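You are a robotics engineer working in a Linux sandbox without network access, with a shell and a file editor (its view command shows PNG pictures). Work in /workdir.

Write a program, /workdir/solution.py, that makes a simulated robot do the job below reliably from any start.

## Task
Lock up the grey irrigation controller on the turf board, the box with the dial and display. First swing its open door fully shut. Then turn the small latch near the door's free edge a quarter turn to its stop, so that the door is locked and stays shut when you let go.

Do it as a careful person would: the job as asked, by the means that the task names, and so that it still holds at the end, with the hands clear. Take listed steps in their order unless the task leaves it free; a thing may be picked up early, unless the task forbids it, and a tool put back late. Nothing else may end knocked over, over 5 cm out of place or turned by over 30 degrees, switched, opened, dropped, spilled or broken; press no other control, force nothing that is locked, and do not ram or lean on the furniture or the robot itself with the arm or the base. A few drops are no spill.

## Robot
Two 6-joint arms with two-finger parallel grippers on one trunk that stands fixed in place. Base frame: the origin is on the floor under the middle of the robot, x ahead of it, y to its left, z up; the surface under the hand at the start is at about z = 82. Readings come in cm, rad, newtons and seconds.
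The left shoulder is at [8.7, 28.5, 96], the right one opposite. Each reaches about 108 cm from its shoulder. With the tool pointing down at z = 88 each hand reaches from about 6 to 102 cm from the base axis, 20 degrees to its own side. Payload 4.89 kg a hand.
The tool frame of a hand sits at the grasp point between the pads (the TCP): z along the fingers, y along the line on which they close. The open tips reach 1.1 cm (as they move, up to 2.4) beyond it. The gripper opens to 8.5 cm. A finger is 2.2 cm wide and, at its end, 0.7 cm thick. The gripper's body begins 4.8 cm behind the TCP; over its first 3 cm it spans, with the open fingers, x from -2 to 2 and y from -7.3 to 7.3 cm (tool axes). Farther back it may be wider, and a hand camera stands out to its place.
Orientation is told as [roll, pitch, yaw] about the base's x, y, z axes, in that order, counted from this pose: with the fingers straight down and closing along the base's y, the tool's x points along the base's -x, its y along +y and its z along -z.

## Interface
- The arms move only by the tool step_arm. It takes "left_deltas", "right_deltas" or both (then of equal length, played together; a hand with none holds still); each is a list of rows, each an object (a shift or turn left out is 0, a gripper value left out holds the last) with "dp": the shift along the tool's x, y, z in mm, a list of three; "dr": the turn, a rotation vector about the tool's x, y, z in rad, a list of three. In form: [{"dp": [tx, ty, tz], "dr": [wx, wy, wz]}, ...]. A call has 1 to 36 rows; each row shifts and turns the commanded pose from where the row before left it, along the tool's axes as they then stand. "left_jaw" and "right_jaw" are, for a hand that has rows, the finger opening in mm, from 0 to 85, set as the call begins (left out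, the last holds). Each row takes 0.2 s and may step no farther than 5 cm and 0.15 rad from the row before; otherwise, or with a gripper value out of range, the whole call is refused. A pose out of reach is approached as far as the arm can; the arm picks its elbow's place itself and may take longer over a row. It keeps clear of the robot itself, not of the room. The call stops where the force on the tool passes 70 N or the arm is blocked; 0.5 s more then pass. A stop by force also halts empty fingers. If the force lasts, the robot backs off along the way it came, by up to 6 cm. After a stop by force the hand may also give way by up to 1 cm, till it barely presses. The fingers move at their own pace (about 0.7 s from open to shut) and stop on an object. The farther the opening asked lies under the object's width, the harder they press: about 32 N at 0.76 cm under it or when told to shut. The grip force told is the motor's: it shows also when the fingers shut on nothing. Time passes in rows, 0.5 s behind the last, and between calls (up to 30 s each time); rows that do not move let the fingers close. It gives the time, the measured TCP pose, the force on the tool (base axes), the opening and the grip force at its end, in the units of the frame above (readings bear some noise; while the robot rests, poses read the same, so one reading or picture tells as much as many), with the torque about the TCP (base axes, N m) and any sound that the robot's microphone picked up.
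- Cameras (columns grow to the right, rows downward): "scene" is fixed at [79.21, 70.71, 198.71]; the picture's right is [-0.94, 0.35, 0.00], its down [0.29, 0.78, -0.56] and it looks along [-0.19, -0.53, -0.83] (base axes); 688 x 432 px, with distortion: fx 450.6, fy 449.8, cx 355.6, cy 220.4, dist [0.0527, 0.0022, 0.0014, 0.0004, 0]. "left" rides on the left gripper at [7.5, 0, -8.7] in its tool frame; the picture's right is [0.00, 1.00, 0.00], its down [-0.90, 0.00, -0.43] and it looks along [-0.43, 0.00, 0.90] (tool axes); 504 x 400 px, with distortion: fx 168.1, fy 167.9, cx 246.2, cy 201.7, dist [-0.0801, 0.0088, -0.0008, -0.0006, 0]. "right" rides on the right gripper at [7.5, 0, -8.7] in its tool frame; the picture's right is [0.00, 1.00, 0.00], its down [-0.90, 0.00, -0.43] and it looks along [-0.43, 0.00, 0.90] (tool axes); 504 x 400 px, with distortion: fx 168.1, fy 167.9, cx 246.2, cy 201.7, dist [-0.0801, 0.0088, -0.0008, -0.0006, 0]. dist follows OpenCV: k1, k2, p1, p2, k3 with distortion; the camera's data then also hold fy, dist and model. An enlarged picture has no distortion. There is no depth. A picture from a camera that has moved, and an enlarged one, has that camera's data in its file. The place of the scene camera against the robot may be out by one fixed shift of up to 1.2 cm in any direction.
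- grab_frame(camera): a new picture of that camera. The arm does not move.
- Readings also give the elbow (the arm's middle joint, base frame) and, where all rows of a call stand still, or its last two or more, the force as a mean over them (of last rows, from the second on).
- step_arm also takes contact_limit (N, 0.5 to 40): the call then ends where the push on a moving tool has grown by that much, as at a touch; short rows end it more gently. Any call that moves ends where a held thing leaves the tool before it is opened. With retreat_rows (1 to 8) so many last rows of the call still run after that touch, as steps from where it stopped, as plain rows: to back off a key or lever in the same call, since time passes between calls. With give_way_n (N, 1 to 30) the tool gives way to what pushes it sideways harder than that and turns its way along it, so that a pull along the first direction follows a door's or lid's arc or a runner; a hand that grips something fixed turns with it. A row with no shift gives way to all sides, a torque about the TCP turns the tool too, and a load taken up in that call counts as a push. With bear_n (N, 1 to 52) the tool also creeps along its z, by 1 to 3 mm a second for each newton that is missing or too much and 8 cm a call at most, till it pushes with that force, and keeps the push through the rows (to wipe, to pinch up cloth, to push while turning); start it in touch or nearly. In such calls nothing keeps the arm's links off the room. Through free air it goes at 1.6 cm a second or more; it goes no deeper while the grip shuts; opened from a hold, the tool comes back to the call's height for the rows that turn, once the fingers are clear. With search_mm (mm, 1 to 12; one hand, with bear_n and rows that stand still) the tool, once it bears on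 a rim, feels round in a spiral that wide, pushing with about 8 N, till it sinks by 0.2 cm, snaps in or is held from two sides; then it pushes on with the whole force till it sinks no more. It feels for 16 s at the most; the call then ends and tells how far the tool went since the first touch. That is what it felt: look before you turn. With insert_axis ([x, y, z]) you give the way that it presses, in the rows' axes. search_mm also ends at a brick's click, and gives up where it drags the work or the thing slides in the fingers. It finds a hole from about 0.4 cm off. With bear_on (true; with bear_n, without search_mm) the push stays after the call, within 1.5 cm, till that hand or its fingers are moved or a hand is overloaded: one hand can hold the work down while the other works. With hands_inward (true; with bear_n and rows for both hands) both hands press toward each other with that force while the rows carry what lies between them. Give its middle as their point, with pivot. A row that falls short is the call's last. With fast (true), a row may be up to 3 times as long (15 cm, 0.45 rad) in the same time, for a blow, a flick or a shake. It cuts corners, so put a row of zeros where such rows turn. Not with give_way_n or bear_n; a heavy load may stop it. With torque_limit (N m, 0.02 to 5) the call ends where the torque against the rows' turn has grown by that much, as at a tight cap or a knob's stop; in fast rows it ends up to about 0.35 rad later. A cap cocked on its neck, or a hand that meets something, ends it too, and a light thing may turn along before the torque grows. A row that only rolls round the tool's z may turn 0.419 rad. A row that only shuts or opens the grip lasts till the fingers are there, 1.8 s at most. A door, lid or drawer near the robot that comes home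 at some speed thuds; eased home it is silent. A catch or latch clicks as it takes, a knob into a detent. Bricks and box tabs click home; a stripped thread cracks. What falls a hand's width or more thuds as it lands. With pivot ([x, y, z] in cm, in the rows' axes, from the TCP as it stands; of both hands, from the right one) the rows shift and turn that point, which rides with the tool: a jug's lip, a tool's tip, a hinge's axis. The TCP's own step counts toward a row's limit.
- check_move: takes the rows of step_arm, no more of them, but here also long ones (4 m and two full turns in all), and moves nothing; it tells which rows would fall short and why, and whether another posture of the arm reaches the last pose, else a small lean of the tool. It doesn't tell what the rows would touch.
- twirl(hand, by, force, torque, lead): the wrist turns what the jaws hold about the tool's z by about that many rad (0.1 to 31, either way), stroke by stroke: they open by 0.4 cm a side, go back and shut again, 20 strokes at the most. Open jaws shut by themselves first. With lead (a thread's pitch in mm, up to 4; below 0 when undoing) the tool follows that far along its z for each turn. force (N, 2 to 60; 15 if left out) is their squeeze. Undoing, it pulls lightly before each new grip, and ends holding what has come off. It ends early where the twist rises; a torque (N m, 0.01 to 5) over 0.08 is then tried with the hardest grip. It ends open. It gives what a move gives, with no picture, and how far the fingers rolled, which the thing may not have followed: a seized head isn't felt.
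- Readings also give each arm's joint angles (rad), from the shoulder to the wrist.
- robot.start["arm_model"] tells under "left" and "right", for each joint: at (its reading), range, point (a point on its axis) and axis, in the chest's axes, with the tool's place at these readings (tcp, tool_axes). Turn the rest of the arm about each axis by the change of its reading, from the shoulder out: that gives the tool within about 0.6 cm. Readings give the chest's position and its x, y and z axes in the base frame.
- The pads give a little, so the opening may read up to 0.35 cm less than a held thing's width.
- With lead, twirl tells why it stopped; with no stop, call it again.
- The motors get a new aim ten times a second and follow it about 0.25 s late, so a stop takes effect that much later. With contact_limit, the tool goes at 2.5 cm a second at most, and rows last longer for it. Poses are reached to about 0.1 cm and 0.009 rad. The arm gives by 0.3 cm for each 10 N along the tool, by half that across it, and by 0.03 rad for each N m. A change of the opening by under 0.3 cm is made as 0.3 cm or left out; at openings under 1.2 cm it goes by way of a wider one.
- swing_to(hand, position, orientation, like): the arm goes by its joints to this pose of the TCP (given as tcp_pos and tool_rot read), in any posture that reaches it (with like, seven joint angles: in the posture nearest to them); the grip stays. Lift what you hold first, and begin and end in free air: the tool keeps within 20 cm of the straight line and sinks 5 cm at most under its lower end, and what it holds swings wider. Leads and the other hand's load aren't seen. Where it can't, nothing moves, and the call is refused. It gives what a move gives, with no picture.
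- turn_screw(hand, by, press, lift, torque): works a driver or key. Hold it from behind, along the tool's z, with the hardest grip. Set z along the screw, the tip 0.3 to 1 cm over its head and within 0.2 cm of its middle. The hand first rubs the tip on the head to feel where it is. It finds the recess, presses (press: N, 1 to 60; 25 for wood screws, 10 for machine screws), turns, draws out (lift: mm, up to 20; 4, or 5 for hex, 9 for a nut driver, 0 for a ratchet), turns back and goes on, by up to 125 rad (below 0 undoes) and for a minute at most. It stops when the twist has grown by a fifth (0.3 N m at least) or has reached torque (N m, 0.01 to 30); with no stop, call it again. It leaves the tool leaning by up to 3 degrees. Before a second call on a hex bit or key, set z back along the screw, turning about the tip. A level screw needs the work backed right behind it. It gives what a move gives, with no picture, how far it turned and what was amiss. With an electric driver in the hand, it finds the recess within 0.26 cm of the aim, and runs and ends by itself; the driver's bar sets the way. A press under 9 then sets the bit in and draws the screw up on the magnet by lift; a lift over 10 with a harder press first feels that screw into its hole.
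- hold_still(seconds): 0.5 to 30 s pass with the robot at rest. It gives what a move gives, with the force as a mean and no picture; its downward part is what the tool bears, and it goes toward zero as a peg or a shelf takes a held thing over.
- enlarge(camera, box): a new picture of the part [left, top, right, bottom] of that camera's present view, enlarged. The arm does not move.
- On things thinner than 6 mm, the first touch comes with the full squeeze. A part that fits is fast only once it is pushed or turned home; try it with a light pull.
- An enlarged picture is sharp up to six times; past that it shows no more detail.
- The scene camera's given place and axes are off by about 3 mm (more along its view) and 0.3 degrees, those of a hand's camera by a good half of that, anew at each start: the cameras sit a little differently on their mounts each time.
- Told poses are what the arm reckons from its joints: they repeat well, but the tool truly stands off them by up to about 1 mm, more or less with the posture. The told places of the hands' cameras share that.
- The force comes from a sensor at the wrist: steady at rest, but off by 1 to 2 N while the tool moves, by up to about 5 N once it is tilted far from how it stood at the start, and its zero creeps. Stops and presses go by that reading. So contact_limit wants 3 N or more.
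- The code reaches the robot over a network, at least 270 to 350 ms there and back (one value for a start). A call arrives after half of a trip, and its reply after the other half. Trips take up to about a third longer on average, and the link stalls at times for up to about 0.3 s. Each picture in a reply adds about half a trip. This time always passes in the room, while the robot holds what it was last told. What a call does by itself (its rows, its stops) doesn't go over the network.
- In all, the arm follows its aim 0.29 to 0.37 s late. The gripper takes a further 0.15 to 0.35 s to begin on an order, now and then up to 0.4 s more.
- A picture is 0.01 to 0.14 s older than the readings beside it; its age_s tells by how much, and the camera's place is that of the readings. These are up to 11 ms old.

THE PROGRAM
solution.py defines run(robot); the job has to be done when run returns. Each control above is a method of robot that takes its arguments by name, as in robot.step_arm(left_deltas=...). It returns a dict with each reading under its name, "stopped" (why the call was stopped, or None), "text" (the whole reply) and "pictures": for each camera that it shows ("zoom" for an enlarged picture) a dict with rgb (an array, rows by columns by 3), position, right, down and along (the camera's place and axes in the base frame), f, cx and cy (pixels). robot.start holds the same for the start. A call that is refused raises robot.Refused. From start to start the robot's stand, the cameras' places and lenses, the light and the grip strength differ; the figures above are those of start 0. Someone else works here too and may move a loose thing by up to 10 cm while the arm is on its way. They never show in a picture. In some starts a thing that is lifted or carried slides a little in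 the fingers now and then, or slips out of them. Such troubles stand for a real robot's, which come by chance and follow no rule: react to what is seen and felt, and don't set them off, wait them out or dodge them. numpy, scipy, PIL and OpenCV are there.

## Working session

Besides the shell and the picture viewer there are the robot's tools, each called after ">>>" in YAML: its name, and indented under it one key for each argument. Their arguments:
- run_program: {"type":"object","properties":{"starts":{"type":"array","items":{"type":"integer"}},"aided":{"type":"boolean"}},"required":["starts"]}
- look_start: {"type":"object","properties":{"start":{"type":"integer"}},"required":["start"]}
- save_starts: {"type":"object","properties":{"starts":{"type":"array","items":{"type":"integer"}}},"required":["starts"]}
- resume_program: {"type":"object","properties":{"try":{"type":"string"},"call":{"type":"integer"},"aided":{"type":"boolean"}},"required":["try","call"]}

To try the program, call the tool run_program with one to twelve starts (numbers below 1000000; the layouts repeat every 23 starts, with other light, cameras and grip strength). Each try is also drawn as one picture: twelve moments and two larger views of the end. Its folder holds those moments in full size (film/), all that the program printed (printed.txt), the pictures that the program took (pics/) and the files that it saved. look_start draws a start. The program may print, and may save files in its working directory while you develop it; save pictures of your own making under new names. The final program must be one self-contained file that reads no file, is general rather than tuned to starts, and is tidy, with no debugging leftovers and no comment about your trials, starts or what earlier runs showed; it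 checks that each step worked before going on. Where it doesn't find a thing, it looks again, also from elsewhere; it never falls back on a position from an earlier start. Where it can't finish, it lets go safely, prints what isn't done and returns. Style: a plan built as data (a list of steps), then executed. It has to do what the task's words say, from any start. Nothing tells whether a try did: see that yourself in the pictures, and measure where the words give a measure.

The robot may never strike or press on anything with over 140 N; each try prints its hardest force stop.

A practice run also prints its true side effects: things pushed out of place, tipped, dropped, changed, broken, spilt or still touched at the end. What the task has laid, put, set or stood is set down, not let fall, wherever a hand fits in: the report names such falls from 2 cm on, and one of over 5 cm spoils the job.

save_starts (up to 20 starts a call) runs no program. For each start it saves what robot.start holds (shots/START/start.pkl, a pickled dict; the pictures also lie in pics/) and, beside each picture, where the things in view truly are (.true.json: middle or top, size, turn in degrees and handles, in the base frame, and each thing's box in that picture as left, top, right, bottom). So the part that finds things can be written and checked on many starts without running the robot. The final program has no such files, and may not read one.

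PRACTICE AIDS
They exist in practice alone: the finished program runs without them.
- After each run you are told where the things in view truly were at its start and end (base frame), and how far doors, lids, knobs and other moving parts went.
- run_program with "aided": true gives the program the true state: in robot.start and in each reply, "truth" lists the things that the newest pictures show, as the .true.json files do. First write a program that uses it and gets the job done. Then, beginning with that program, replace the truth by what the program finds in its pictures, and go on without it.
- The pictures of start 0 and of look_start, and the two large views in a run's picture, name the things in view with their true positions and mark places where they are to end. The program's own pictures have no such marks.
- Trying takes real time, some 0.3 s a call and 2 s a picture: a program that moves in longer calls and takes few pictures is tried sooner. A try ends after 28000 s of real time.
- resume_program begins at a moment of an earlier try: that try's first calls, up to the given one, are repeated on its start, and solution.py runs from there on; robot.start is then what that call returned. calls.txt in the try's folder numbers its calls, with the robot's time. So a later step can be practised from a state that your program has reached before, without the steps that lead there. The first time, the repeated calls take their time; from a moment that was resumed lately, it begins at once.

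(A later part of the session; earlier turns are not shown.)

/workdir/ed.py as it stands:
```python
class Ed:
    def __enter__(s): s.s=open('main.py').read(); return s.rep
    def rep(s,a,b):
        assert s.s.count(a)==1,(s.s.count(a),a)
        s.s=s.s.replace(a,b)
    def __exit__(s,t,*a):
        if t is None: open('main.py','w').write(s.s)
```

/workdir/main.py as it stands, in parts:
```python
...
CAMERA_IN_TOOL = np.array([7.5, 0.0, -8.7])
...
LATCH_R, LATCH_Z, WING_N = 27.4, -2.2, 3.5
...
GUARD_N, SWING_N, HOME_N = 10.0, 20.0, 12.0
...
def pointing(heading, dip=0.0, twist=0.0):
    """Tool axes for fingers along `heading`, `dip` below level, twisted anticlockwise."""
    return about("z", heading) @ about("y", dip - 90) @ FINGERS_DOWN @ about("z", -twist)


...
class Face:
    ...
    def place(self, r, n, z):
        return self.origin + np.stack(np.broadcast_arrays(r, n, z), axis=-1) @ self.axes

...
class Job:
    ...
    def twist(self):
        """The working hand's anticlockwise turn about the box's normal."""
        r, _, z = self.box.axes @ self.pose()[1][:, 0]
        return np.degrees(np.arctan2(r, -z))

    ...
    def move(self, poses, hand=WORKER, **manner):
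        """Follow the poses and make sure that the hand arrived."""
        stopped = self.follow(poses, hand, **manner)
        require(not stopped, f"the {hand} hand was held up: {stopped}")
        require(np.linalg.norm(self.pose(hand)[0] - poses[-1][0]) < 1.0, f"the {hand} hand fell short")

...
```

View /workdir/runs/008_start2/film.png

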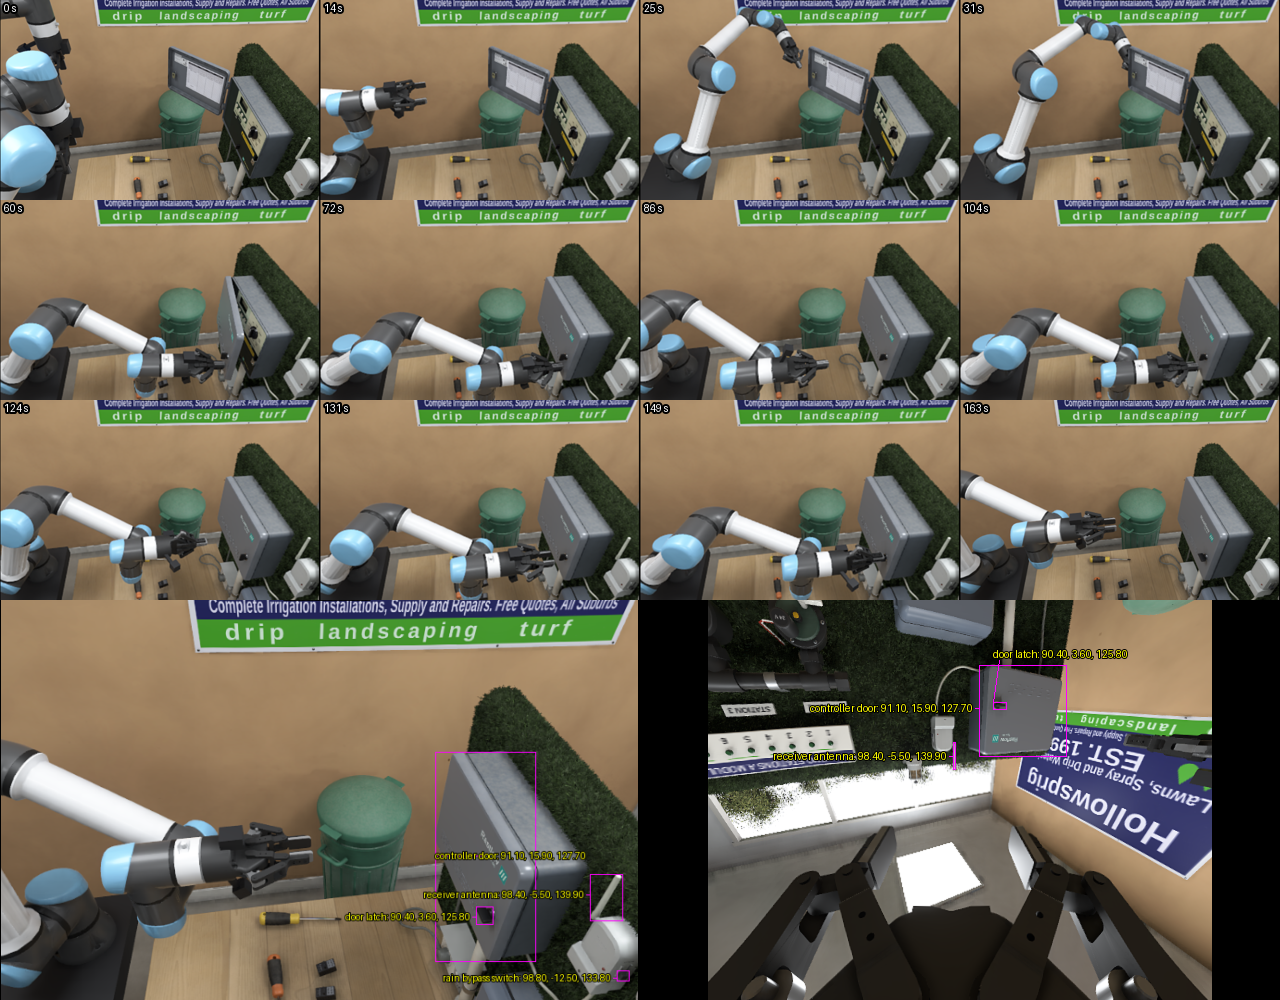

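```bash
cd /workdir; python - <<'E'
from ed import Ed
with Ed() as rep:
    rep('''    axes = pointing(job.box.heading, twist=twist)
    around =''','''    around =''')
    rep('''        job.move([(job.box.place(LATCH_R, distance, LATCH_Z) - axes @ CAMERA_IN_TOOL, axes)])
''','''        eye = job.box.place(LATCH_R, distance, LATCH_Z)
        halfway = (job.twist() + twist) / 2  # keeps the wrist away from the ends of its range
        turns = [pointing(job.box.heading, twist=angle) for angle in (halfway, twist)]
        job.move([(eye - axes @ CAMERA_IN_TOOL, axes) for axes in turns])
''')
    rep("turn=pace, torque_limit=limit)","turn=pace, torque_limit=limit, bear_n=HOLD_SHUT_N)")
    rep("GUARD_N, SWING_N, HOME_N = 10.0, 20.0, 12.0","GUARD_N, SWING_N, HOME_N, HOLD_SHUT_N = 10.0, 20.0, 12.0, 7.0")
    rep("score > 0.7:","score > 0.6:")
E
cat main.py debug_tail.py > solution.py
```

```text
(no output)
```

>>> run_program:
  starts: [3,4,5,6,7,8,9,10]

```text
start 3: the program ran to its end; ended at 126 s after 44 calls; force stops 0; side effects: none; picture: runs/009_start3/film.png
truly, at the start (base frame, cm): controller door middle [79.1, 43.5, 127.7], turned to 140.3 degrees (shut 0.0, open 165.0); door latch middle [71.8, 53.4, 125.8], turned to 0.0 degrees (shut 90.0, open 0.0)
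truly, at the end (base frame, cm): controller door middle [86.1, 15.9, 127.7], turned to 0.0 degrees (shut 0.0, open 165.0); door latch middle [85.4, 3.5, 125.8], turned to 90.0 degrees (shut 90.0, open 0.0); rain sensor test pin middle [91.4, -19.0, 146.5], slid to -0.0 (shut 0.0, open 0.4); receiver antenna middle [93.4, -5.5, 139.9], turned to 0.0 degrees (shut 0.0, open 90.0); rain bypass switch middle [93.8, -12.5, 133.8], slid to -0.0 (shut 0.0, open 1.3); station one bleed lever middle [85.6, -35.8, 110.6], turned to 0.0 degrees (shut 0.0, open 90.0); sensor cord middle [93.1, -6.3, 119.7]; station one diaphragm stem middle [86.4, -38.0, 112.5], slid to -0.0 (shut 0.0, open 0.6)
truly, parts that move: controller door turns from 0 (shut) to 165 (open) degrees: 140.3 at the start, -0 to 140.3 on the way, 0 at the end; door latch turns from 90 (shut) to 0 (open) degrees: 0 at the start, 0 to 90 on the way, 90 at the end; minus button slides from 0 (shut) to 2 (open) mm: -0 at the start, -0 to -0 on the way, -0 at the end; plus button slides from 0 (shut) to 2 (open) mm: -0 at the start, -0 to -0 on the way, -0 at the end; next button slides from 0 (shut) to 2 (open) mm: -0 at the start, -0 to -0 on the way, -0 at the end; program slider slides from 0 (shut) to 20 (open) mm: 0 at the start, 0 to 0 on the way, 0 at the end; rain sensor test pin slides from 0 (shut) to 4 (open) mm: -0 at the start, -0 to -0 on the way, -0 at the end; station one bleed lever turns from 0 (shut) to 90 (open) degrees: 0 at the start, 0 to 0 on the way, 0 at the end
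 twist -0.1
      . 78.5 [72.42, -3.92, 125.75] [-0.5, -2.7, -1.3] [-0.05, -0.23, 0.35] 
    fit_latch [0.904, 27.361, -2.182, 0.951]
      . 86.3 [72.47, 11.01, 125.87] [0.1, -3.1, -1.9] [-0.04, -0.32, 0.4] 
    fit_latch [0.91, 27.14, -2.17, -0.145]
## find the latch True t 86.3 tcp [72.47, 11.01, 125.87] F [0.1, -3.1, -1.9] M [-0.04, -0.32, 0.4] gap 0.0 17.1 | box ([87.85, 30.89, 128.01], -0.11) door 12.0 latch [84.3, 3.65, 125.84] 0.4 twist 89.7
      . 91.2 [78.68, 3.59, 125.8] [-0.6, -2.3, -2.1] [-0.05, -0.33, 0.3] 
      . 93.7 [78.71, 3.62, 125.8] [-0.6, -2.7, -1.5] [-0.05, -0.26, 0.35] 
      . 97.1 [82.29, 3.6, 125.86] [-0.7, -2.6, -1.8] [-0.05, -0.31, 0.33] 
      . 99.8 [82.29, 3.73, 125.83] [-0.2, 0.4, -1.6] [-0.03, -0.31, 0.4] 
## grip the latch True t 99.8 tcp [82.29, 3.73, 125.83] F [-0.2, 0.4, -1.6] M [-0.03, -0.31, 0.4] gap 0.61 20.0 | box ([87.85, 30.89, 128.01], -0.11) door 12.0 latch [84.3, 3.65, 125.84] 0.4 twist 0.5
      . 106.3 [82.32, 3.69, 125.86] [-6.0, 0.4, -1.9] [0.11, -0.27, 0.28] 
      . 112.3 [82.31, 3.67, 125.88] [-1.3, -2.0, -1.7] [0.38, -0.27, 0.22] ['stopped in row 22 (left hand): the torque grew by the amount asked; the commanded pose is now the measured one']
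## turn the latch to its stop True t 112.3 tcp [82.31, 3.67, 125.88] F [-1.3, -2.0, -1.7] M [0.38, -0.27, 0.22] gap 0.79 20.7 | box ([87.85, 30.89, 128.01], -0.11) door 12.0 latch [84.3, 3.65, 125.84] 0.4 twist 94.8
      . 114.9 [82.31, 3.67, 125.88] [-0.7, -2.4, -1.9] [-0.05, -0.32, 0.3] 
      . 117.4 [74.34, 3.7, 125.84] [-0.1, -2.5, -1.8] [-0.03, -0.31, 0.33] 
## let go of the latch True t 117.4 tcp [74.34, 3.7, 125.84] F [-0.1, -2.5, -1.8] M [-0.03, -0.31, 0.33] gap 2.63 0.0 | box ([87.85, 30.89, 128.01], -0.11) door 12.0 latch [84.3, 3.65, 125.84] 0.4 twist 95.8
      . 119.3 [72.5, 11.0, 125.87] [-0.3, -3.0, -2.0] [-0.05, -0.33, 0.38] 
    fit_latch [0.671, 27.173, -2.159, 90.442]
    fit_door [0.911, 1.5]
## check that the door is locked True t 119.3 tcp [72.5, 11.0, 125.87] F [-0.3, -3.0, -2.0] M [-0.05, -0.33, 0.38] gap 2.63 0.1 | box ([87.85, 30.89, 128.01], -0.11) door 12.0 latch [84.3, 3.65, 125.84] 0.4 twist 90.2
      . 126.1 [55.86, 15.7, 132.08] [-0.7, -3.0, -1.5] [-0.03, -0.28, 0.38] 
## take the hand clear True t 126.1 tcp [55.86, 15.7, 132.08] F [-0.7, -3.0, -1.5] M [-0.03, -0.28, 0.38] gap 2.63 0.1 | box ([87.85, 30.89, 128.01], -0.11) door 12.0 latch [84.3, 3.65, 125.84] 0.4 twist -0.3
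The door is shut and its latch is turned to the stop.

start 4: the program ran to its end; ended at 126 s after 45 calls; force stops 0; side effects: none; picture: runs/009_start4/film.png
truly, at the start (base frame, cm): controller door middle [79.1, 38.5, 127.7], turned to 140.3 degrees (shut 0.0, open 165.0); door latch middle [71.8, 48.4, 125.8], turned to 0.0 degrees (shut 90.0, open 0.0)
truly, at the end (base frame, cm): controller door middle [86.1, 10.9, 127.7], turned to 0.0 degrees (shut 0.0, open 165.0); door latch middle [85.4, -1.5, 125.8], turned to 90.0 degrees (shut 90.0, open 0.0); rain sensor test pin middle [91.4, -24.0, 146.5], slid to -0.0 (shut 0.0, open 0.4); receiver antenna middle [93.4, -10.5, 139.9], turned to 0.0 degrees (shut 0.0, open 90.0); rain bypass switch middle [93.8, -17.5, 133.8], slid to -0.0 (shut 0.0, open 1.3)
truly, parts that move: controller door turns from 0 (shut) to 165 (open) degrees: 140.3 at the start, -0 to 140.3 on the way, 0 at the end; door latch turns from 90 (shut) to 0 (open) degrees: 0 at the start, 0 to 90 on the way, 90 at the end; minus button slides from 0 (shut) to 2 (open) mm: -0 at the start, -0 to -0 on the way, -0 at the end; controller dial turns from 0 (shut) to 315 (open) degrees: 0 at the start, 0 to 0 on the way, 0 at the end; rain sensor test pin slides from 0 (shut) to 4 (open) mm: -0 at the start, -0 to -0 on the way, -0 at the end; plus button slides from 0 (shut) to 2 (open) mm: -0 at the start, -0 to -0 on the way, -0 at the end; next button slides from 0 (shut) to 2 (open) mm: -0 at the start, -0 to -0 on the way, -0 at the end; controller start button slides from 0 (shut) to 2 (open) mm: -0 at the start, -0 to -0 on the way, -0 at the end
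[4.7, -3.7, 3.2] [-0.09, 0.48, 0.47] 
    fit_latch [0.9, 27.288, -2.151, 0.846]
      . 86.3 [72.54, 6.04, 125.8] [4.7, -4.0, 3.0] [-0.08, 0.44, 0.5] 
    fit_latch [0.902, 27.407, -2.164, -0.032]
## find the latch True t 86.3 tcp [72.54, 6.04, 125.8] F [4.7, -4.0, 3.0] M [-0.08, 0.44, 0.5] gap 0.0 26.9 | box ([87.99, 25.85, 127.97], -0.53) door 12.0 latch [84.24, -1.46, 125.81] 0.4 twist 90.0
      . 91.3 [78.63, -1.42, 125.73] [4.6, -4.2, 3.0] [-0.1, 0.46, 0.52] 
      . 94.1 [78.57, -1.42, 125.78] [4.7, -4.0, 2.7] [-0.1, 0.41, 0.49] 
      . 97.6 [82.25, -1.42, 125.73] [4.5, -3.5, 2.8] [-0.09, 0.41, 0.43] 
      . 98.8 [82.28, -1.41, 125.82] [4.4, -3.9, 2.7] [-0.09, 0.41, 0.49] 
      . 101.5 [82.28, -1.4, 125.82] [4.3, -3.5, 2.8] [-0.05, 0.31, 0.55] 
## grip the latch True t 101.5 tcp [82.28, -1.4, 125.82] F [4.3, -3.5, 2.8] M [-0.05, 0.31, 0.55] gap 0.59 33.5 | box ([87.99, 25.85, 127.97], -0.53) door 12.0 latch [84.24, -1.46, 125.81] 0.4 twist 0.5
      . 108.1 [82.29, -1.41, 125.83] [-6.6, 0.1, 3.0] [0.04, 0.46, 0.46] 
      . 112.0 [82.3, -1.41, 125.83] [3.4, -3.1, 3.0] [0.07, 0.39, 0.45] ['stopped in row 16 (left hand): the torque grew by the amount asked; the commanded pose is now the measured one']
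## turn the latch to its stop True t 112.0 tcp [82.3, -1.41, 125.83] F [3.4, -3.1, 3.0] M [0.07, 0.39, 0.45] gap 0.59 33.4 | box ([87.99, 25.85, 127.97], -0.53) door 12.0 latch [84.24, -1.46, 125.81] 0.4 twist 90.3
      . 114.8 [82.3, -1.41, 125.83] [4.5, -3.9, 2.5] [-0.1, 0.39, 0.49] 
      . 117.4 [74.31, -1.41, 125.85] [5.0, -4.1, 3.1] [-0.09, 0.45, 0.52] 
## let go of the latch True t 117.4 tcp [74.31, -1.41, 125.85] F [5.0, -4.1, 3.1] M [-0.09, 0.45, 0.52] gap 2.59 0.0 | box ([87.99, 25.85, 127.97], -0.53) door 12.0 latch [84.24, -1.46, 125.81] 0.4 twist 90.3
      . 119.4 [72.53, 6.06, 125.74] [4.9, -4.2, 3.1] [-0.08, 0.47, 0.52] 
    fit_latch [0.675, 27.389, -2.198, 90.47]
    fit_door [0.92, 2.5]
## check that the door is locked True t 119.4 tcp [72.53, 6.06, 125.74] F [4.9, -4.2, 3.1] M [-0.08, 0.47, 0.52] gap 2.59 0.1 | box ([87.99, 25.85, 127.97], -0.53) door 12.0 latch [84.24, -1.46, 125.81] 0.4 twist 90.3
      . 126.1 [55.88, 10.98, 131.99] [5.0, -4.0, 3.4] [-0.11, 0.5, 0.49] 
## take the hand clear True t 126.1 tcp [55.88, 10.98, 131.99] F [5.0, -4.0, 3.4] M [-0.11, 0.5, 0.49] gap 2.59 0.0 | box ([87.99, 25.85, 127.97], -0.53) door 12.0 latch [84.24, -1.46, 125.81] 0.4 twist -0.2
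The door is shut and its latch is turned to the stop.

start 5: the program ran to its end; ended at 126 s after 45 calls; force stops 0; side effects: none; picture: runs/009_start5/film.png
truly, at the start (base frame, cm): controller door middle [84.1, 43.5, 127.7], turned to 140.3 degrees (shut 0.0, open 165.0); door latch middle [76.8, 53.4, 125.8], turned to 0.0 degrees (shut 90.0, open 0.0)
truly, at the end (base frame, cm): controller door middle [91.1, 15.9, 127.7], turned to 0.0 degrees (shut 0.0, open 165.0); door latch middle [90.4, 3.5, 125.8], turned to 90.0 degrees (shut 90.0, open 0.0); rain sensor test pin middle [96.4, -19.0, 146.5], slid to -0.0 (shut 0.0, open 0.4); receiver antenna middle [98.4, -5.5, 139.9], turned to 0.0 degrees (shut 0.0, open 90.0); rain bypass switch middle [98.8, -12.5, 133.8], slid to -0.0 (shut 0.0, open 1.3); sensor cord middle [98.1, -6.3, 119.7]
truly, parts that move: controller door turns from 0 (shut) to 165 (open) degrees: 140.3 at the start, -0 to 140.3 on the way, 0 at the end; door latch turns from 90 (shut) to 0 (open) degrees: 0 at the start, 0 to 90 on the way, 90 at the end; rain sensor test pin slides from 0 (shut) to 4 (open) mm: -0 at the start, -0 to -0 on the way, -0 at the end; minus button slides from 0 (shut) to 2 (open) mm: -0 at the start, -0 to -0 on the way, -0 at the end; plus button slides from 0 (shut) to 2 (open) mm: -0 at the start, -0 to -0 on the way, -0 at the end; next button slides from 0 (shut) to 2 (open) mm: -0 at the start, -0 to -0 on the way, -0 at the end; controller start button slides from 0 (shut) to 2 (open) mm: -0 at the start, -0 to -0 on the way, -0 at the end; controller dial turns from 0 (shut) to 315 (open) degrees: 0 at the start, 0 to 0 on the way, 0 at the end
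   . 78.3 [77.55, -3.97, 125.86] [0.7, -2.7, 2.3] [0.03, 0.31, 0.39] 
    fit_latch [0.899, 27.112, -2.277, 0.845]
      . 86.2 [77.44, 11.02, 125.85] [0.5, -2.8, 2.2] [0.04, 0.25, 0.39] 
    fit_latch [0.906, 27.407, -2.119, -0.901]
## find the latch True t 86.2 tcp [77.44, 11.02, 125.85] F [0.5, -2.8, 2.2] M [0.04, 0.25, 0.39] gap 0.0 17.7 | box ([92.79, 31.0, 128.08], 0.19) door 12.0 latch [89.38, 3.73, 125.88] -0.0 twist 90.0
      . 91.3 [83.87, 3.74, 125.89] [0.3, -2.4, 2.0] [0.03, 0.23, 0.33] 
      . 93.8 [83.87, 3.77, 125.9] [0.3, -2.4, 2.3] [0.02, 0.27, 0.33] 
      . 97.2 [87.3, 3.71, 125.87] [0.2, -3.3, 2.2] [0.02, 0.24, 0.44] 
      . 98.4 [87.35, 3.68, 125.89] [0.9, -3.2, 2.7] [0.03, 0.32, 0.44] 
      . 101.1 [87.39, 3.83, 125.89] [0.5, 0.3, 2.3] [-0.16, 0.26, 0.51] 
## grip the latch True t 101.1 tcp [87.39, 3.83, 125.89] F [0.5, 0.3, 2.3] M [-0.16, 0.26, 0.51] gap 0.59 32.6 | box ([92.79, 31.0, 128.08], 0.19) door 12.0 latch [89.38, 3.73, 125.88] -0.0 twist -0.1
      . 107.7 [87.4, 3.85, 125.88] [-7.3, 1.4, 2.2] [0.09, 0.34, 0.62] 
      . 111.7 [87.4, 3.84, 125.88] [0.3, -2.7, 2.2] [0.16, 0.21, 0.57] ['stopped in row 16 (left hand): the torque grew by the amount asked; the commanded pose is now the measured one']
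## turn the latch to its stop True t 111.7 tcp [87.4, 3.84, 125.88] F [0.3, -2.7, 2.2] M [0.16, 0.21, 0.57] gap 0.59 32.0 | box ([92.79, 31.0, 128.08], 0.19) door 12.0 latch [89.38, 3.73, 125.88] -0.0 twist 90.2
      . 114.2 [87.4, 3.85, 125.88] [0.9, -3.0, 2.2] [0.03, 0.26, 0.41] 
      . 116.8 [79.4, 3.86, 125.82] [1.1, -2.9, 1.9] [0.04, 0.21, 0.4] 
## let go of the latch True t 116.8 tcp [79.4, 3.86, 125.82] F [1.1, -2.9, 1.9] M [0.04, 0.21, 0.4] gap 2.59 0.1 | box ([92.79, 31.0, 128.08], 0.19) door 12.0 latch [89.38, 3.73, 125.88] -0.0 twist 90.2
      . 118.5 [77.56, 11.0, 125.9] [1.1, -3.1, 1.7] [0.04, 0.17, 0.42] 
    fit_latch [0.66, 27.411, -2.098, 90.413]
    fit_door [0.906, 2.5]
## check that the door is locked True t 118.5 tcp [77.56, 11.0, 125.9] F [1.1, -3.1, 1.7] M [0.04, 0.17, 0.42] gap 2.59 0.0 | box ([92.79, 31.0, 128.08], 0.19) door 12.0 latch [89.38, 3.73, 125.88] -0.0 twist 90.2
      . 125.4 [60.89, 15.66, 132.06] [1.1, -3.0, 2.6] [0.04, 0.32, 0.41] 
## take the hand clear True t 125.4 tcp [60.89, 15.66, 132.06] F [1.1, -3.0, 2.6] M [0.04, 0.32, 0.41] gap 2.59 0.0 | box ([92.79, 31.0, 128.08], 0.19) door 12.0 latch [89.38, 3.73, 125.88] -0.0 twist 0.1
The door is shut and its latch is turned to the stop.

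start 6: the program ran to its end; ended at 122 s after 44 calls; force stops 0; side effects: none; picture: runs/009_start6/film.png
truly, at the start (base frame, cm): controller door middle [79.1, 43.5, 127.7], turned to 140.3 degrees (shut 0.0, open 165.0); door latch middle [71.8, 53.4, 125.8], turned to 0.0 degrees (shut 90.0, open 0.0)
truly, at the end (base frame, cm): controller door middle [86.1, 15.9, 127.7], turned to 0.0 degrees (shut 0.0, open 165.0); door latch middle [85.4, 3.5, 125.8], turned to 90.0 degrees (shut 90.0, open 0.0); rain sensor test pin middle [91.4, -19.0, 146.5], slid to -0.0 (shut 0.0, open 0.4); receiver antenna middle [93.4, -5.5, 139.9], turned to 0.0 degrees (shut 0.0, open 90.0); rain bypass switch middle [93.8, -12.5, 133.8], slid to -0.0 (shut 0.0, open 1.3); station one bleed lever middle [85.6, -35.8, 110.6], turned to 0.0 degrees (shut 0.0, open 90.0); station one diaphragm stem middle [86.4, -38.0, 112.5], slid to -0.0 (shut 0.0, open 0.6); sensor cord middle [93.1, -6.3, 119.7]
truly, parts that move: controller door turns from 0 (shut) to 165 (open) degrees: 140.3 at the start, -0 to 140.3 on the way, 0 at the end; door latch turns from 90 (shut) to 0 (open) degrees: 0 at the start, 0 to 90 on the way, 90 at the end; minus button slides from 0 (shut) to 2 (open) mm: -0 at the start, -0 to -0 on the way, -0 at the end; plus button slides from 0 (shut) to 2 (open) mm: -0 at the start, -0 to -0 on the way, -0 at the end; next button slides from 0 (shut) to 2 (open) mm: -0 at the start, -0 to -0 on the way, -0 at the end; program slider slides from 0 (shut) to 20 (open) mm: 0 at the start, 0 to 0 on the way, 0 at the end; rain sensor test pin slides from 0 (shut) to 4 (open) mm: -0 at the start, -0 to -0 on the way, -0 at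 the end; station one bleed lever turns from 0 (shut) to 90 (open) degrees: 0 at the start, 0 to 0 on the way, 0 at the end
4], 0.83) door 12.0 latch None None twist -0.2
      . 76.3 [72.61, -4.12, 125.64] [1.4, -2.0, 0.0] [-0.02, 0.06, 0.27] 
    fit_latch [0.906, 27.154, -2.186, 0.935]
      . 84.0 [72.39, 10.88, 125.76] [1.5, -2.7, -0.1] [0.0, 0.02, 0.37] 
    fit_latch [0.909, 27.404, -2.0, -0.044]
## find the latch True t 84.0 tcp [72.39, 10.88, 125.76] F [1.5, -2.7, -0.1] M [0.0, 0.02, 0.37] gap 0.0 29.1 | box ([87.38, 31.0, 127.94], 0.83) door 12.0 latch [84.28, 3.67, 125.85] 0.4 twist 90.6
      . 88.8 [78.71, 3.58, 125.79] [1.0, -2.1, -0.6] [-0.02, -0.02, 0.28] 
      . 91.3 [78.7, 3.57, 125.79] [1.1, -2.1, -0.7] [-0.02, -0.02, 0.28] 
      . 94.6 [82.28, 3.71, 125.82] [1.1, -2.3, -0.5] [-0.02, -0.01, 0.3] 
      . 97.3 [82.28, 3.66, 125.81] [1.3, -4.2, 0.2] [0.06, -0.07, 0.25] 
## grip the latch True t 97.3 tcp [82.28, 3.66, 125.81] F [1.3, -4.2, 0.2] M [0.06, -0.07, 0.25] gap 0.6 35.8 | box ([87.38, 31.0, 127.94], 0.83) door 12.0 latch [84.28, 3.67, 125.85] 0.4 twist 0.4
      . 103.9 [82.29, 3.64, 125.88] [-7.3, -3.3, -0.6] [0.11, -0.1, 0.31] 
      . 107.8 [82.29, 3.64, 125.88] [0.8, -2.8, 0.0] [0.12, -0.01, 0.33] ['stopped in row 16 (left hand): the torque grew by the amount asked; the commanded pose is now the measured one']
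## turn the latch to its stop True t 107.8 tcp [82.29, 3.64, 125.88] F [0.8, -2.8, 0.0] M [0.12, -0.01, 0.33] gap 0.6 35.6 | box ([87.38, 31.0, 127.94], 0.83) door 12.0 latch [84.28, 3.67, 125.85] 0.4 twist 90.2
      . 110.5 [82.29, 3.64, 125.88] [1.4, -2.6, -0.5] [-0.01, -0.03, 0.34] 
      . 113.0 [74.35, 3.62, 125.75] [1.9, -2.6, -0.9] [0.0, -0.08, 0.34] 
## let go of the latch True t 113.0 tcp [74.35, 3.62, 125.75] F [1.9, -2.6, -0.9] M [0.0, -0.08, 0.34] gap 2.6 0.1 | box ([87.38, 31.0, 127.94], 0.83) door 12.0 latch [84.28, 3.67, 125.85] 0.4 twist 90.2
      . 114.9 [72.32, 10.84, 125.84] [1.8, -3.1, -0.6] [0.0, -0.05, 0.42] 
    fit_latch [0.636, 27.42, -2.009, 90.442]
    fit_door [0.893, 2.0]
## check that the door is locked True t 114.9 tcp [72.32, 10.84, 125.84] F [1.8, -3.1, -0.6] M [0.0, -0.05, 0.42] gap 2.6 0.1 | box ([87.38, 31.0, 127.94], 0.83) door 12.0 latch [84.28, 3.67, 125.85] 0.4 twist 90.1
      . 121.4 [55.63, 15.31, 131.79] [1.7, -2.9, -0.9] [0.0, -0.08, 0.39] 
## take the hand clear True t 121.4 tcp [55.63, 15.31, 131.79] F [1.7, -2.9, -0.9] M [0.0, -0.08, 0.39] gap 2.6 0.1 | box ([87.38, 31.0, 127.94], 0.83) door 12.0 latch [84.28, 3.67, 125.85] 0.4 twist -0.3
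The door is shut and its latch is turned to the stop.

start 7: the program ran to its end; ended at 190 s after 68 calls; force stops 0; side effects: none; picture: runs/009_start7/film.png
truly, at the start (base frame, cm): controller door middle [79.1, 38.5, 127.7], turned to 140.3 degrees (shut 0.0, open 165.0); door latch middle [71.8, 48.4, 125.8], turned to 0.0 degrees (shut 90.0, open 0.0)
truly, at the end (base frame, cm): controller door middle [86.1, 10.9, 127.7], turned to 0.0 degrees (shut 0.0, open 165.0); door latch middle [85.4, -1.5, 125.8], turned to 90.0 degrees (shut 90.0, open 0.0); rain bypass switch middle [93.8, -17.5, 133.8], slid to -0.0 (shut 0.0, open 1.3); receiver antenna middle [93.4, -10.5, 139.9], turned to 0.0 degrees (shut 0.0, open 90.0); station one bleed lever middle [85.6, -40.8, 110.6], turned to 0.0 degrees (shut 0.0, open 90.0); station one diaphragm stem middle [86.4, -43.0, 112.5], slid to -0.0 (shut 0.0, open 0.6)
truly, parts that move: controller door turns from 0 (shut) to 165 (open) degrees: 140.3 at the start, -0 to 140.3 on the way, 0 at the end; door latch turns from 90 (shut) to 0 (open) degrees: 0 at the start, 0 to 90 on the way, 90 at the end; minus button slides from 0 (shut) to 2 (open) mm: -0 at the start, -0 to -0 on the way, -0 at the end; controller dial turns from 0 (shut) to 315 (open) degrees: 0 at the start, 0 to 0 on the way, 0 at the end; rain bypass switch slides from 0 (shut) to 13 (open) mm: -0 at the start, -0 to -0 on the way, -0 at the end; station one bleed lever turns from 0 (shut) to 90 (open) degrees: 0 at the start, 0 to 0 on the way, 0 at the end; station one diaphragm stem slides from 0 (shut) to 6 (open) mm: -0 at the start, -0 to -0 on the way, -0 at the end; program slider slides from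 0 (shut) to 20 (open) mm: 0 at the start, 0 to 0 on the way, 0 at the end
, 125.8] -0.0 twist -0.1
      . 151.4 [72.65, -8.96, 125.85] [-1.0, -0.5, 2.4] [0.0, 0.24, 0.11] 
    fit_latch [0.588, 27.498, -2.249, 89.526]
      . 159.5 [72.43, 6.02, 125.76] [-1.3, -0.9, 2.0] [0.03, 0.19, 0.14] 
    fit_latch [0.631, 27.382, -2.284, 90.444]
## find the latch True t 159.5 tcp [72.43, 6.02, 125.76] F [-1.3, -0.9, 2.0] M [0.03, 0.19, 0.14] gap 0.0 15.9 | box ([87.52, 26.11, 128.06], 0.63) door -0.5 latch [84.32, -1.37, 125.79] 90.0 twist 90.5
      . 162.7 [78.66, -1.48, 125.79] [-1.3, -1.7, 1.9] [0.04, 0.18, 0.26] 
      . 165.7 [78.67, -1.46, 125.79] [-1.1, -1.7, 2.0] [0.04, 0.21, 0.26] 
      . 169.4 [82.36, -1.4, 125.77] [-1.3, -0.5, 2.1] [0.03, 0.19, 0.06] 
      . 172.3 [82.36, -1.4, 125.78] [-1.2, -0.8, 2.5] [0.03, 0.2, 0.09] 
## grip the latch True t 172.3 tcp [82.36, -1.4, 125.78] F [-1.2, -0.8, 2.5] M [0.03, 0.2, 0.09] gap 0.61 18.9 | box ([87.52, 26.11, 128.06], 0.63) door -0.5 latch [84.32, -1.37, 125.79] 90.0 twist 89.9
      . 173.5 [82.36, -1.4, 125.78] [-4.9, -1.2, 2.1] [0.01, 0.18, 0.13] 
      . 175.0 [82.36, -1.41, 125.78] [-2.4, 0.2, 2.7] [0.14, 0.24, -0.02] ['stopped in row 4 (left hand): the torque grew by the amount asked; the commanded pose is now the measured one']
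## turn the latch to its stop True t 175.0 tcp [82.36, -1.41, 125.78] F [-2.4, 0.2, 2.7] M [0.14, 0.24, -0.02] gap 0.61 20.0 | box ([87.52, 26.11, 128.06], 0.63) door -0.5 latch [84.32, -1.37, 125.79] 90.0 twist 90.2
      . 177.6 [82.36, -1.4, 125.78] [-2.2, 0.0, 2.3] [0.01, 0.22, 0.0] 
      . 180.3 [74.37, -1.49, 125.8] [-1.6, -1.4, 1.4] [0.04, 0.09, 0.21] 
## let go of the latch True t 180.3 tcp [74.37, -1.49, 125.8] F [-1.6, -1.4, 1.4] M [0.04, 0.09, 0.21] gap 2.59 0.0 | box ([87.52, 26.11, 128.06], 0.63) door -0.5 latch [84.32, -1.37, 125.79] 90.0 twist 90.2
      . 182.3 [72.5, 6.05, 125.85] [-1.6, -1.8, 1.9] [0.03, 0.16, 0.24] 
    fit_latch [0.639, 27.343, -2.266, 90.45]
    fit_door [0.932, -0.5]
## check that the door is locked True t 182.3 tcp [72.5, 6.05, 125.85] F [-1.6, -1.8, 1.9] M [0.03, 0.16, 0.24] gap 2.59 0.1 | box ([87.52, 26.11, 128.06], 0.63) door -0.5 latch [84.32, -1.37, 125.79] 90.0 twist 90.2
      . 189.6 [55.62, 10.58, 132.06] [-1.4, -1.1, 1.9] [0.04, 0.14, 0.17] 
## take the hand clear True t 189.6 tcp [55.62, 10.58, 132.06] F [-1.4, -1.1, 1.9] M [0.04, 0.14, 0.17] gap 2.59 0.1 | box ([87.52, 26.11, 128.06], 0.63) door -0.5 latch [84.32, -1.37, 125.79] 90.0 twist 0.0
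The door is shut and its latch is turned to the stop.

start 8: the program ran to its end; ended at 128 s after 45 calls; force stops 0; side effects: none; picture: runs/009_start8/film.png
truly, at the start (base frame, cm): controller door middle [84.1, 43.5, 127.7], turned to 140.3 degrees (shut 0.0, open 165.0); door latch middle [76.8, 53.4, 125.8], turned to 0.0 degrees (shut 90.0, open 0.0)
truly, at the end (base frame, cm): controller door middle [91.1, 15.9, 127.7], turned to 0.0 degrees (shut 0.0, open 165.0); door latch middle [90.4, 3.5, 125.8], turned to 90.0 degrees (shut 90.0, open 0.0); rain sensor test pin middle [96.4, -19.0, 146.5], slid to -0.0 (shut 0.0, open 0.4); receiver antenna middle [98.4, -5.5, 139.9], turned to 0.0 degrees (shut 0.0, open 90.0); rain bypass switch middle [98.8, -12.5, 133.8], slid to -0.0 (shut 0.0, open 1.3)
truly, parts that move: controller door turns from 0 (shut) to 165 (open) degrees: 140.3 at the start, -0 to 140.3 on the way, 0 at the end; door latch turns from 90 (shut) to 0 (open) degrees: 0 at the start, 0 to 90 on the way, 90 at the end; rain sensor test pin slides from 0 (shut) to 4 (open) mm: -0 at the start, -0 to -0 on the way, -0 at the end; minus button slides from 0 (shut) to 2 (open) mm: -0 at the start, -0 to -0 on the way, -0 at the end; plus button slides from 0 (shut) to 2 (open) mm: -0 at the start, -0 to -0 on the way, -0 at the end; next button slides from 0 (shut) to 2 (open) mm: -0 at the start, -0 to -0 on the way, -0 at the end; controller start button slides from 0 (shut) to 2 (open) mm: -0 at the start, -0 to -0 on the way, -0 at the end; controller dial turns from 0 (shut) to 315 (open) degrees: 0 at the start, 0 to 0 on the way, 0 at the end
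 -4.9] [0.03, -0.59, -0.02] 
    fit_latch [0.9, 27.437, -2.394, 0.936]
      . 86.6 [77.42, 10.97, 126.07] [1.6, -0.7, -4.8] [0.03, -0.59, -0.05] 
    fit_latch [0.905, 27.096, -2.439, 0.207]
## find the latch True t 86.6 tcp [77.42, 10.97, 126.07] F [1.6, -0.7, -4.8] M [0.03, -0.59, -0.05] gap 0.0 24.4 | box ([92.88, 30.79, 128.21], -0.27) door 12.0 latch [89.25, 3.54, 125.79] 0.6 twist 89.8
      . 91.6 [83.65, 3.54, 125.78] [1.4, -0.5, -4.8] [0.03, -0.58, -0.08] 
      . 94.4 [83.65, 3.55, 125.77] [1.2, -0.3, -5.0] [0.03, -0.6, -0.11] 
      . 98.0 [87.34, 3.54, 125.8] [1.3, -0.5, -4.4] [0.03, -0.52, -0.07] 
      . 99.3 [87.24, 3.56, 125.79] [0.5, -0.4, -5.2] [0.03, -0.65, -0.1] 
      . 102.0 [87.24, 3.6, 125.76] [0.5, 1.2, -5.0] [0.11, -0.83, -0.02] 
## grip the latch True t 102.0 tcp [87.24, 3.6, 125.76] F [0.5, 1.2, -5.0] M [0.11, -0.83, -0.02] gap 0.6 30.2 | box ([92.88, 30.79, 128.21], -0.27) door 12.0 latch [89.25, 3.54, 125.79] 0.6 twist 0.8
      . 108.6 [87.25, 3.52, 125.82] [-7.7, 1.8, -4.5] [0.14, -0.55, 0.22] 
      . 112.5 [87.25, 3.52, 125.84] [0.9, 0.7, -4.8] [0.17, -0.6, -0.17] ['stopped in row 15 (left hand): the torque grew by the amount asked; the commanded pose is now the measured one']
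## turn the latch to its stop True t 112.5 tcp [87.25, 3.52, 125.84] F [0.9, 0.7, -4.8] M [0.17, -0.6, -0.17] gap 0.6 30.6 | box ([92.88, 30.79, 128.21], -0.27) door 12.0 latch [89.25, 3.54, 125.79] 0.6 twist 90.2
      . 115.2 [87.25, 3.52, 125.84] [1.2, 0.3, -4.9] [0.05, -0.6, -0.19] 
      . 118.0 [79.32, 3.53, 125.8] [1.1, 0.1, -4.9] [0.05, -0.6, -0.16] 
## let go of the latch True t 118.0 tcp [79.32, 3.53, 125.8] F [1.1, 0.1, -4.9] M [0.05, -0.6, -0.16] gap 2.6 0.2 | box ([92.88, 30.79, 128.21], -0.27) door 12.0 latch [89.25, 3.54, 125.79] 0.6 twist 90.2
      . 120.0 [77.4, 11.0, 126.0] [1.5, -0.4, -4.7] [0.05, -0.58, -0.09] 
    fit_latch [0.655, 27.092, -2.432, 90.385]
    fit_door [0.869, 0.0]
## check that the door is locked True t 120.0 tcp [77.4, 11.0, 126.0] F [1.5, -0.4, -4.7] M [0.05, -0.58, -0.09] gap 2.6 0.0 | box ([92.88, 30.79, 128.21], -0.27) door 12.0 latch [89.25, 3.54, 125.79] 0.6 twist 90.2
      . 127.4 [60.81, 15.71, 132.21] [1.5, -1.0, -4.9] [0.04, -0.61, -0.02] 
## take the hand clear True t 127.4 tcp [60.81, 15.71, 132.21] F [1.5, -1.0, -4.9] M [0.04, -0.61, -0.02] gap 2.6 0.2 | box ([92.88, 30.79, 128.21], -0.27) door 12.0 latch [89.25, 3.54, 125.79] 0.6 twist -0.0
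The door is shut and its latch is turned to the stop.

start 9: the program ran to its end; ended at 129 s after 44 calls; force stops 0; side effects: none; picture: runs/009_start9/film.png
truly, at the start (base frame, cm): controller door middle [79.1, 43.5, 127.7], turned to 140.3 degrees (shut 0.0, open 165.0); door latch middle [71.8, 53.4, 125.8], turned to 0.0 degrees (shut 90.0, open 0.0)
truly, at the end (base frame, cm): controller door middle [86.1, 15.9, 127.7], turned to 0.0 degrees (shut 0.0, open 165.0); door latch middle [85.4, 3.5, 125.8], turned to 90.0 degrees (shut 90.0, open 0.0); rain sensor test pin middle [91.4, -19.0, 146.5], slid to -0.0 (shut 0.0, open 0.4); receiver antenna middle [93.4, -5.5, 139.9], turned to 0.0 degrees (shut 0.0, open 90.0); rain bypass switch middle [93.8, -12.5, 133.8], slid to -0.0 (shut 0.0, open 1.3)
truly, parts that move: controller door turns from 0 (shut) to 165 (open) degrees: 140.3 at the start, -0 to 140.3 on the way, 0 at the end; door latch turns from 90 (shut) to 0 (open) degrees: 0 at the start, 0 to 90 on the way, 90 at the end; minus button slides from 0 (shut) to 2 (open) mm: -0 at the start, -0 to -0 on the way, -0 at the end; plus button slides from 0 (shut) to 2 (open) mm: -0 at the start, -0 to -0 on the way, -0 at the end; next button slides from 0 (shut) to 2 (open) mm: -0 at the start, -0 to -0 on the way, -0 at the end; program slider slides from 0 (shut) to 20 (open) mm: 0 at the start, 0 to 0 on the way, 0 at the end; rain sensor test pin slides from 0 (shut) to 4 (open) mm: -0 at the start, -0 to -0 on the way, -0 at the end; controller start button slides from 0 (shut) to 2 (open) mm: -0 at the start, -0 to -0 on the way, -0 at the end
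) door 12.0 latch None None twist -0.1
      . 80.6 [72.42, -3.99, 126.05] [-1.5, 2.0, 2.4] [-0.1, 0.32, -0.36] 
    fit_latch [0.898, 27.177, -2.271, 0.951]
      . 88.5 [72.5, 11.04, 126.09] [-0.8, 1.9, 2.9] [-0.1, 0.35, -0.33] 
    fit_latch [0.909, 27.267, -2.341, -0.871]
## find the latch True t 88.5 tcp [72.5, 11.04, 126.09] F [-0.8, 1.9, 2.9] M [-0.1, 0.35, -0.33] gap 0.0 28.0 | box ([87.82, 30.95, 128.22], -0.05) door 12.0 latch [84.3, 3.73, 125.91] 0.0 twist 89.9
      . 93.7 [78.76, 3.76, 125.89] [-1.5, 2.1, 2.5] [-0.08, 0.31, -0.37] 
      . 96.6 [78.75, 3.78, 125.9] [-1.5, 2.3, 2.5] [-0.09, 0.31, -0.4] 
      . 100.2 [82.34, 3.67, 125.89] [-1.5, 1.6, 2.7] [-0.11, 0.33, -0.31] 
      . 103.1 [82.33, 3.66, 125.91] [-1.5, 0.9, 2.5] [-0.1, 0.25, -0.29] 
## grip the latch True t 103.1 tcp [82.33, 3.66, 125.91] F [-1.5, 0.9, 2.5] M [-0.1, 0.25, -0.29] gap 0.61 37.9 | box ([87.82, 30.95, 128.22], -0.05) door 12.0 latch [84.3, 3.73, 125.91] 0.0 twist 0.1
      . 109.7 [82.34, 3.65, 125.9] [-6.9, 2.7, 3.0] [0.03, 0.41, -0.39] 
      . 113.6 [82.34, 3.65, 125.9] [-2.0, 2.2, 3.1] [0.04, 0.37, -0.45] ['stopped in row 16 (left hand): the torque grew by the amount asked; the commanded pose is now the measured one']
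## turn the latch to its stop True t 113.6 tcp [82.34, 3.65, 125.9] F [-2.0, 2.2, 3.1] M [0.04, 0.37, -0.45] gap 0.61 37.3 | box ([87.82, 30.95, 128.22], -0.05) door 12.0 latch [84.3, 3.73, 125.91] 0.0 twist 90.3
      . 116.5 [82.34, 3.66, 125.9] [-1.3, 2.4, 3.1] [-0.1, 0.41, -0.42] 
      . 119.5 [74.34, 3.7, 125.87] [-0.8, 2.0, 2.8] [-0.07, 0.33, -0.36] 
## let go of the latch True t 119.5 tcp [74.34, 3.7, 125.87] F [-0.8, 2.0, 2.8] M [-0.07, 0.33, -0.36] gap 2.58 0.2 | box ([87.82, 30.95, 128.22], -0.05) door 12.0 latch [84.3, 3.73, 125.91] 0.0 twist 90.2
      . 121.5 [72.49, 11.02, 126.05] [-0.9, 1.7, 2.9] [-0.1, 0.34, -0.33] 
    fit_latch [0.652, 27.275, -2.337, 89.614]
    fit_door [0.92, 1.0]
## check that the door is locked True t 121.5 tcp [72.49, 11.02, 126.05] F [-0.9, 1.7, 2.9] M [-0.1, 0.34, -0.33] gap 2.58 0.2 | box ([87.82, 30.95, 128.22], -0.05) door 12.0 latch [84.3, 3.73, 125.91] 0.0 twist 90.2
      . 129.1 [55.87, 15.74, 132.17] [-0.6, 2.1, 2.8] [-0.07, 0.35, -0.38] 
## take the hand clear True t 129.1 tcp [55.87, 15.74, 132.17] F [-0.6, 2.1, 2.8] M [-0.07, 0.35, -0.38] gap 2.58 0.0 | box ([87.82, 30.95, 128.22], -0.05) door 12.0 latch [84.3, 3.73, 125.91] 0.0 twist -0.0
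The door is shut and its latch is turned to the stop.

start 10: the program ran to its end; ended at 128 s after 46 calls; force stops 0; side effects: none; picture: runs/009_start10/film.png
truly, at the start (base frame, cm): controller door middle [79.1, 38.5, 127.7], turned to 140.3 degrees (shut 0.0, open 165.0); door latch middle [71.8, 48.4, 125.8], turned to 0.0 degrees (shut 90.0, open 0.0)
truly, at the end (base frame, cm): controller door middle [86.1, 10.9, 127.7], turned to 0.0 degrees (shut 0.0, open 165.0); door latch middle [85.4, -1.5, 125.8], turned to 90.0 degrees (shut 90.0, open 0.0); rain sensor test pin middle [91.4, -24.0, 146.5], slid to -0.0 (shut 0.0, open 0.4); receiver antenna middle [93.4, -10.5, 139.9], turned to 0.0 degrees (shut 0.0, open 90.0); rain bypass switch middle [93.8, -17.5, 133.8], slid to -0.0 (shut 0.0, open 1.3)
truly, parts that move: controller door turns from 0 (shut) to 165 (open) degrees: 140.3 at the start, -0 to 140.3 on the way, 0 at the end; door latch turns from 90 (shut) to 0 (open) degrees: 0 at the start, 0 to 90 on the way, 90 at the end; minus button slides from 0 (shut) to 2 (open) mm: -0 at the start, -0 to -0 on the way, -0 at the end; controller dial turns from 0 (shut) to 315 (open) degrees: 0 at the start, 0 to 0 on the way, 0 at the end; rain sensor test pin slides from 0 (shut) to 4 (open) mm: -0 at the start, -0 to -0 on the way, -0 at the end; station one bleed lever turns from 0 (shut) to 90 (open) degrees: 0 at the start, 0 to 0 on the way, 0 at the end; plus button slides from 0 (shut) to 2 (open) mm: -0 at the start, -0 to -0 on the way, -0 at the end; next button slides from 0 (shut) to 2 (open) mm: -0 at the start, -0 to -0 on the way, -0 at the end
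      . 86.5 [72.49, 5.97, 125.67] [1.5, -1.3, -2.5] [0.03, -0.35, 0.37] 
    fit_latch [0.909, 27.597, -1.97, 0.089]
## find the latch True t 86.5 tcp [72.49, 5.97, 125.67] F [1.5, -1.3, -2.5] M [0.03, -0.35, 0.37] gap 0.0 21.2 | box ([87.66, 25.98, 127.88], 0.23) door 12.0 latch [84.27, -1.41, 125.85] 0.5 twist 90.3
      . 91.5 [78.67, -1.35, 125.8] [0.7, -0.9, -2.1] [0.03, -0.3, 0.29] 
      . 94.3 [78.64, -1.4, 125.81] [0.8, -0.9, -2.8] [0.03, -0.41, 0.31] 
      . 98.0 [82.35, -1.35, 125.82] [0.7, -0.9, -2.4] [0.03, -0.33, 0.29] 
      . 99.2 [82.18, -1.38, 125.83] [0.7, -1.2, -2.2] [0.05, -0.3, 0.32] 
      . 100.4 [82.3, -1.42, 125.84] [1.0, -1.1, -2.4] [0.03, -0.32, 0.33] 
      . 103.0 [82.3, -1.31, 125.84] [-1.5, 2.5, -2.4] [0.09, -0.4, 0.35] 
## grip the latch True t 103.0 tcp [82.3, -1.31, 125.84] F [-1.5, 2.5, -2.4] M [0.09, -0.4, 0.35] gap 0.6 25.8 | box ([87.66, 25.98, 127.88], 0.23) door 12.0 latch [84.27, -1.41, 125.85] 0.5 twist 0.8
      . 109.6 [82.32, -1.29, 125.82] [-7.1, 5.2, -2.6] [0.17, -0.25, 0.3] 
      . 113.5 [82.32, -1.3, 125.82] [0.2, -0.4, -2.6] [0.17, -0.35, 0.27] ['stopped in row 16 (left hand): the torque grew by the amount asked; the commanded pose is now the measured one']
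## turn the latch to its stop True t 113.5 tcp [82.32, -1.3, 125.82] F [0.2, -0.4, -2.6] M [0.17, -0.35, 0.27] gap 0.6 25.8 | box ([87.66, 25.98, 127.88], 0.23) door 12.0 latch [84.27, -1.41, 125.85] 0.5 twist 90.3
      . 116.3 [82.32, -1.3, 125.82] [1.1, -1.3, -2.1] [0.03, -0.3, 0.34] 
      . 119.0 [74.34, -1.4, 125.81] [1.4, -1.0, -2.1] [0.04, -0.3, 0.33] 
## let go of the latch True t 119.0 tcp [74.34, -1.4, 125.81] F [1.4, -1.0, -2.1] M [0.04, -0.3, 0.33] gap 2.6 0.0 | box ([87.66, 25.98, 127.88], 0.23) door 12.0 latch [84.27, -1.41, 125.85] 0.5 twist 90.7
      . 121.0 [72.47, 6.01, 125.69] [1.1, -1.3, -2.3] [0.03, -0.34, 0.35] 
    fit_latch [0.658, 27.603, -1.97, 90.469]
    fit_door [0.862, 2.5]
## check that the door is locked True t 121.0 tcp [72.47, 6.01, 125.69] F [1.1, -1.3, -2.3] M [0.03, -0.34, 0.35] gap 2.6 0.1 | box ([87.66, 25.98, 127.88], 0.23) door 12.0 latch [84.27, -1.41, 125.85] 0.5 twist 90.0
      . 127.7 [55.65, 10.64, 131.78] [1.0, -0.7, -2.5] [0.04, -0.35, 0.26] 
## take the hand clear True t 127.7 tcp [55.65, 10.64, 131.78] F [1.0, -0.7, -2.5] M [0.04, -0.35, 0.26] gap 2.6 0.1 | box ([87.66, 25.98, 127.88], 0.23) door 12.0 latch [84.27, -1.41, 125.85] 0.5 twist -0.2
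The door is shut and its latch is turned to the stop.
```

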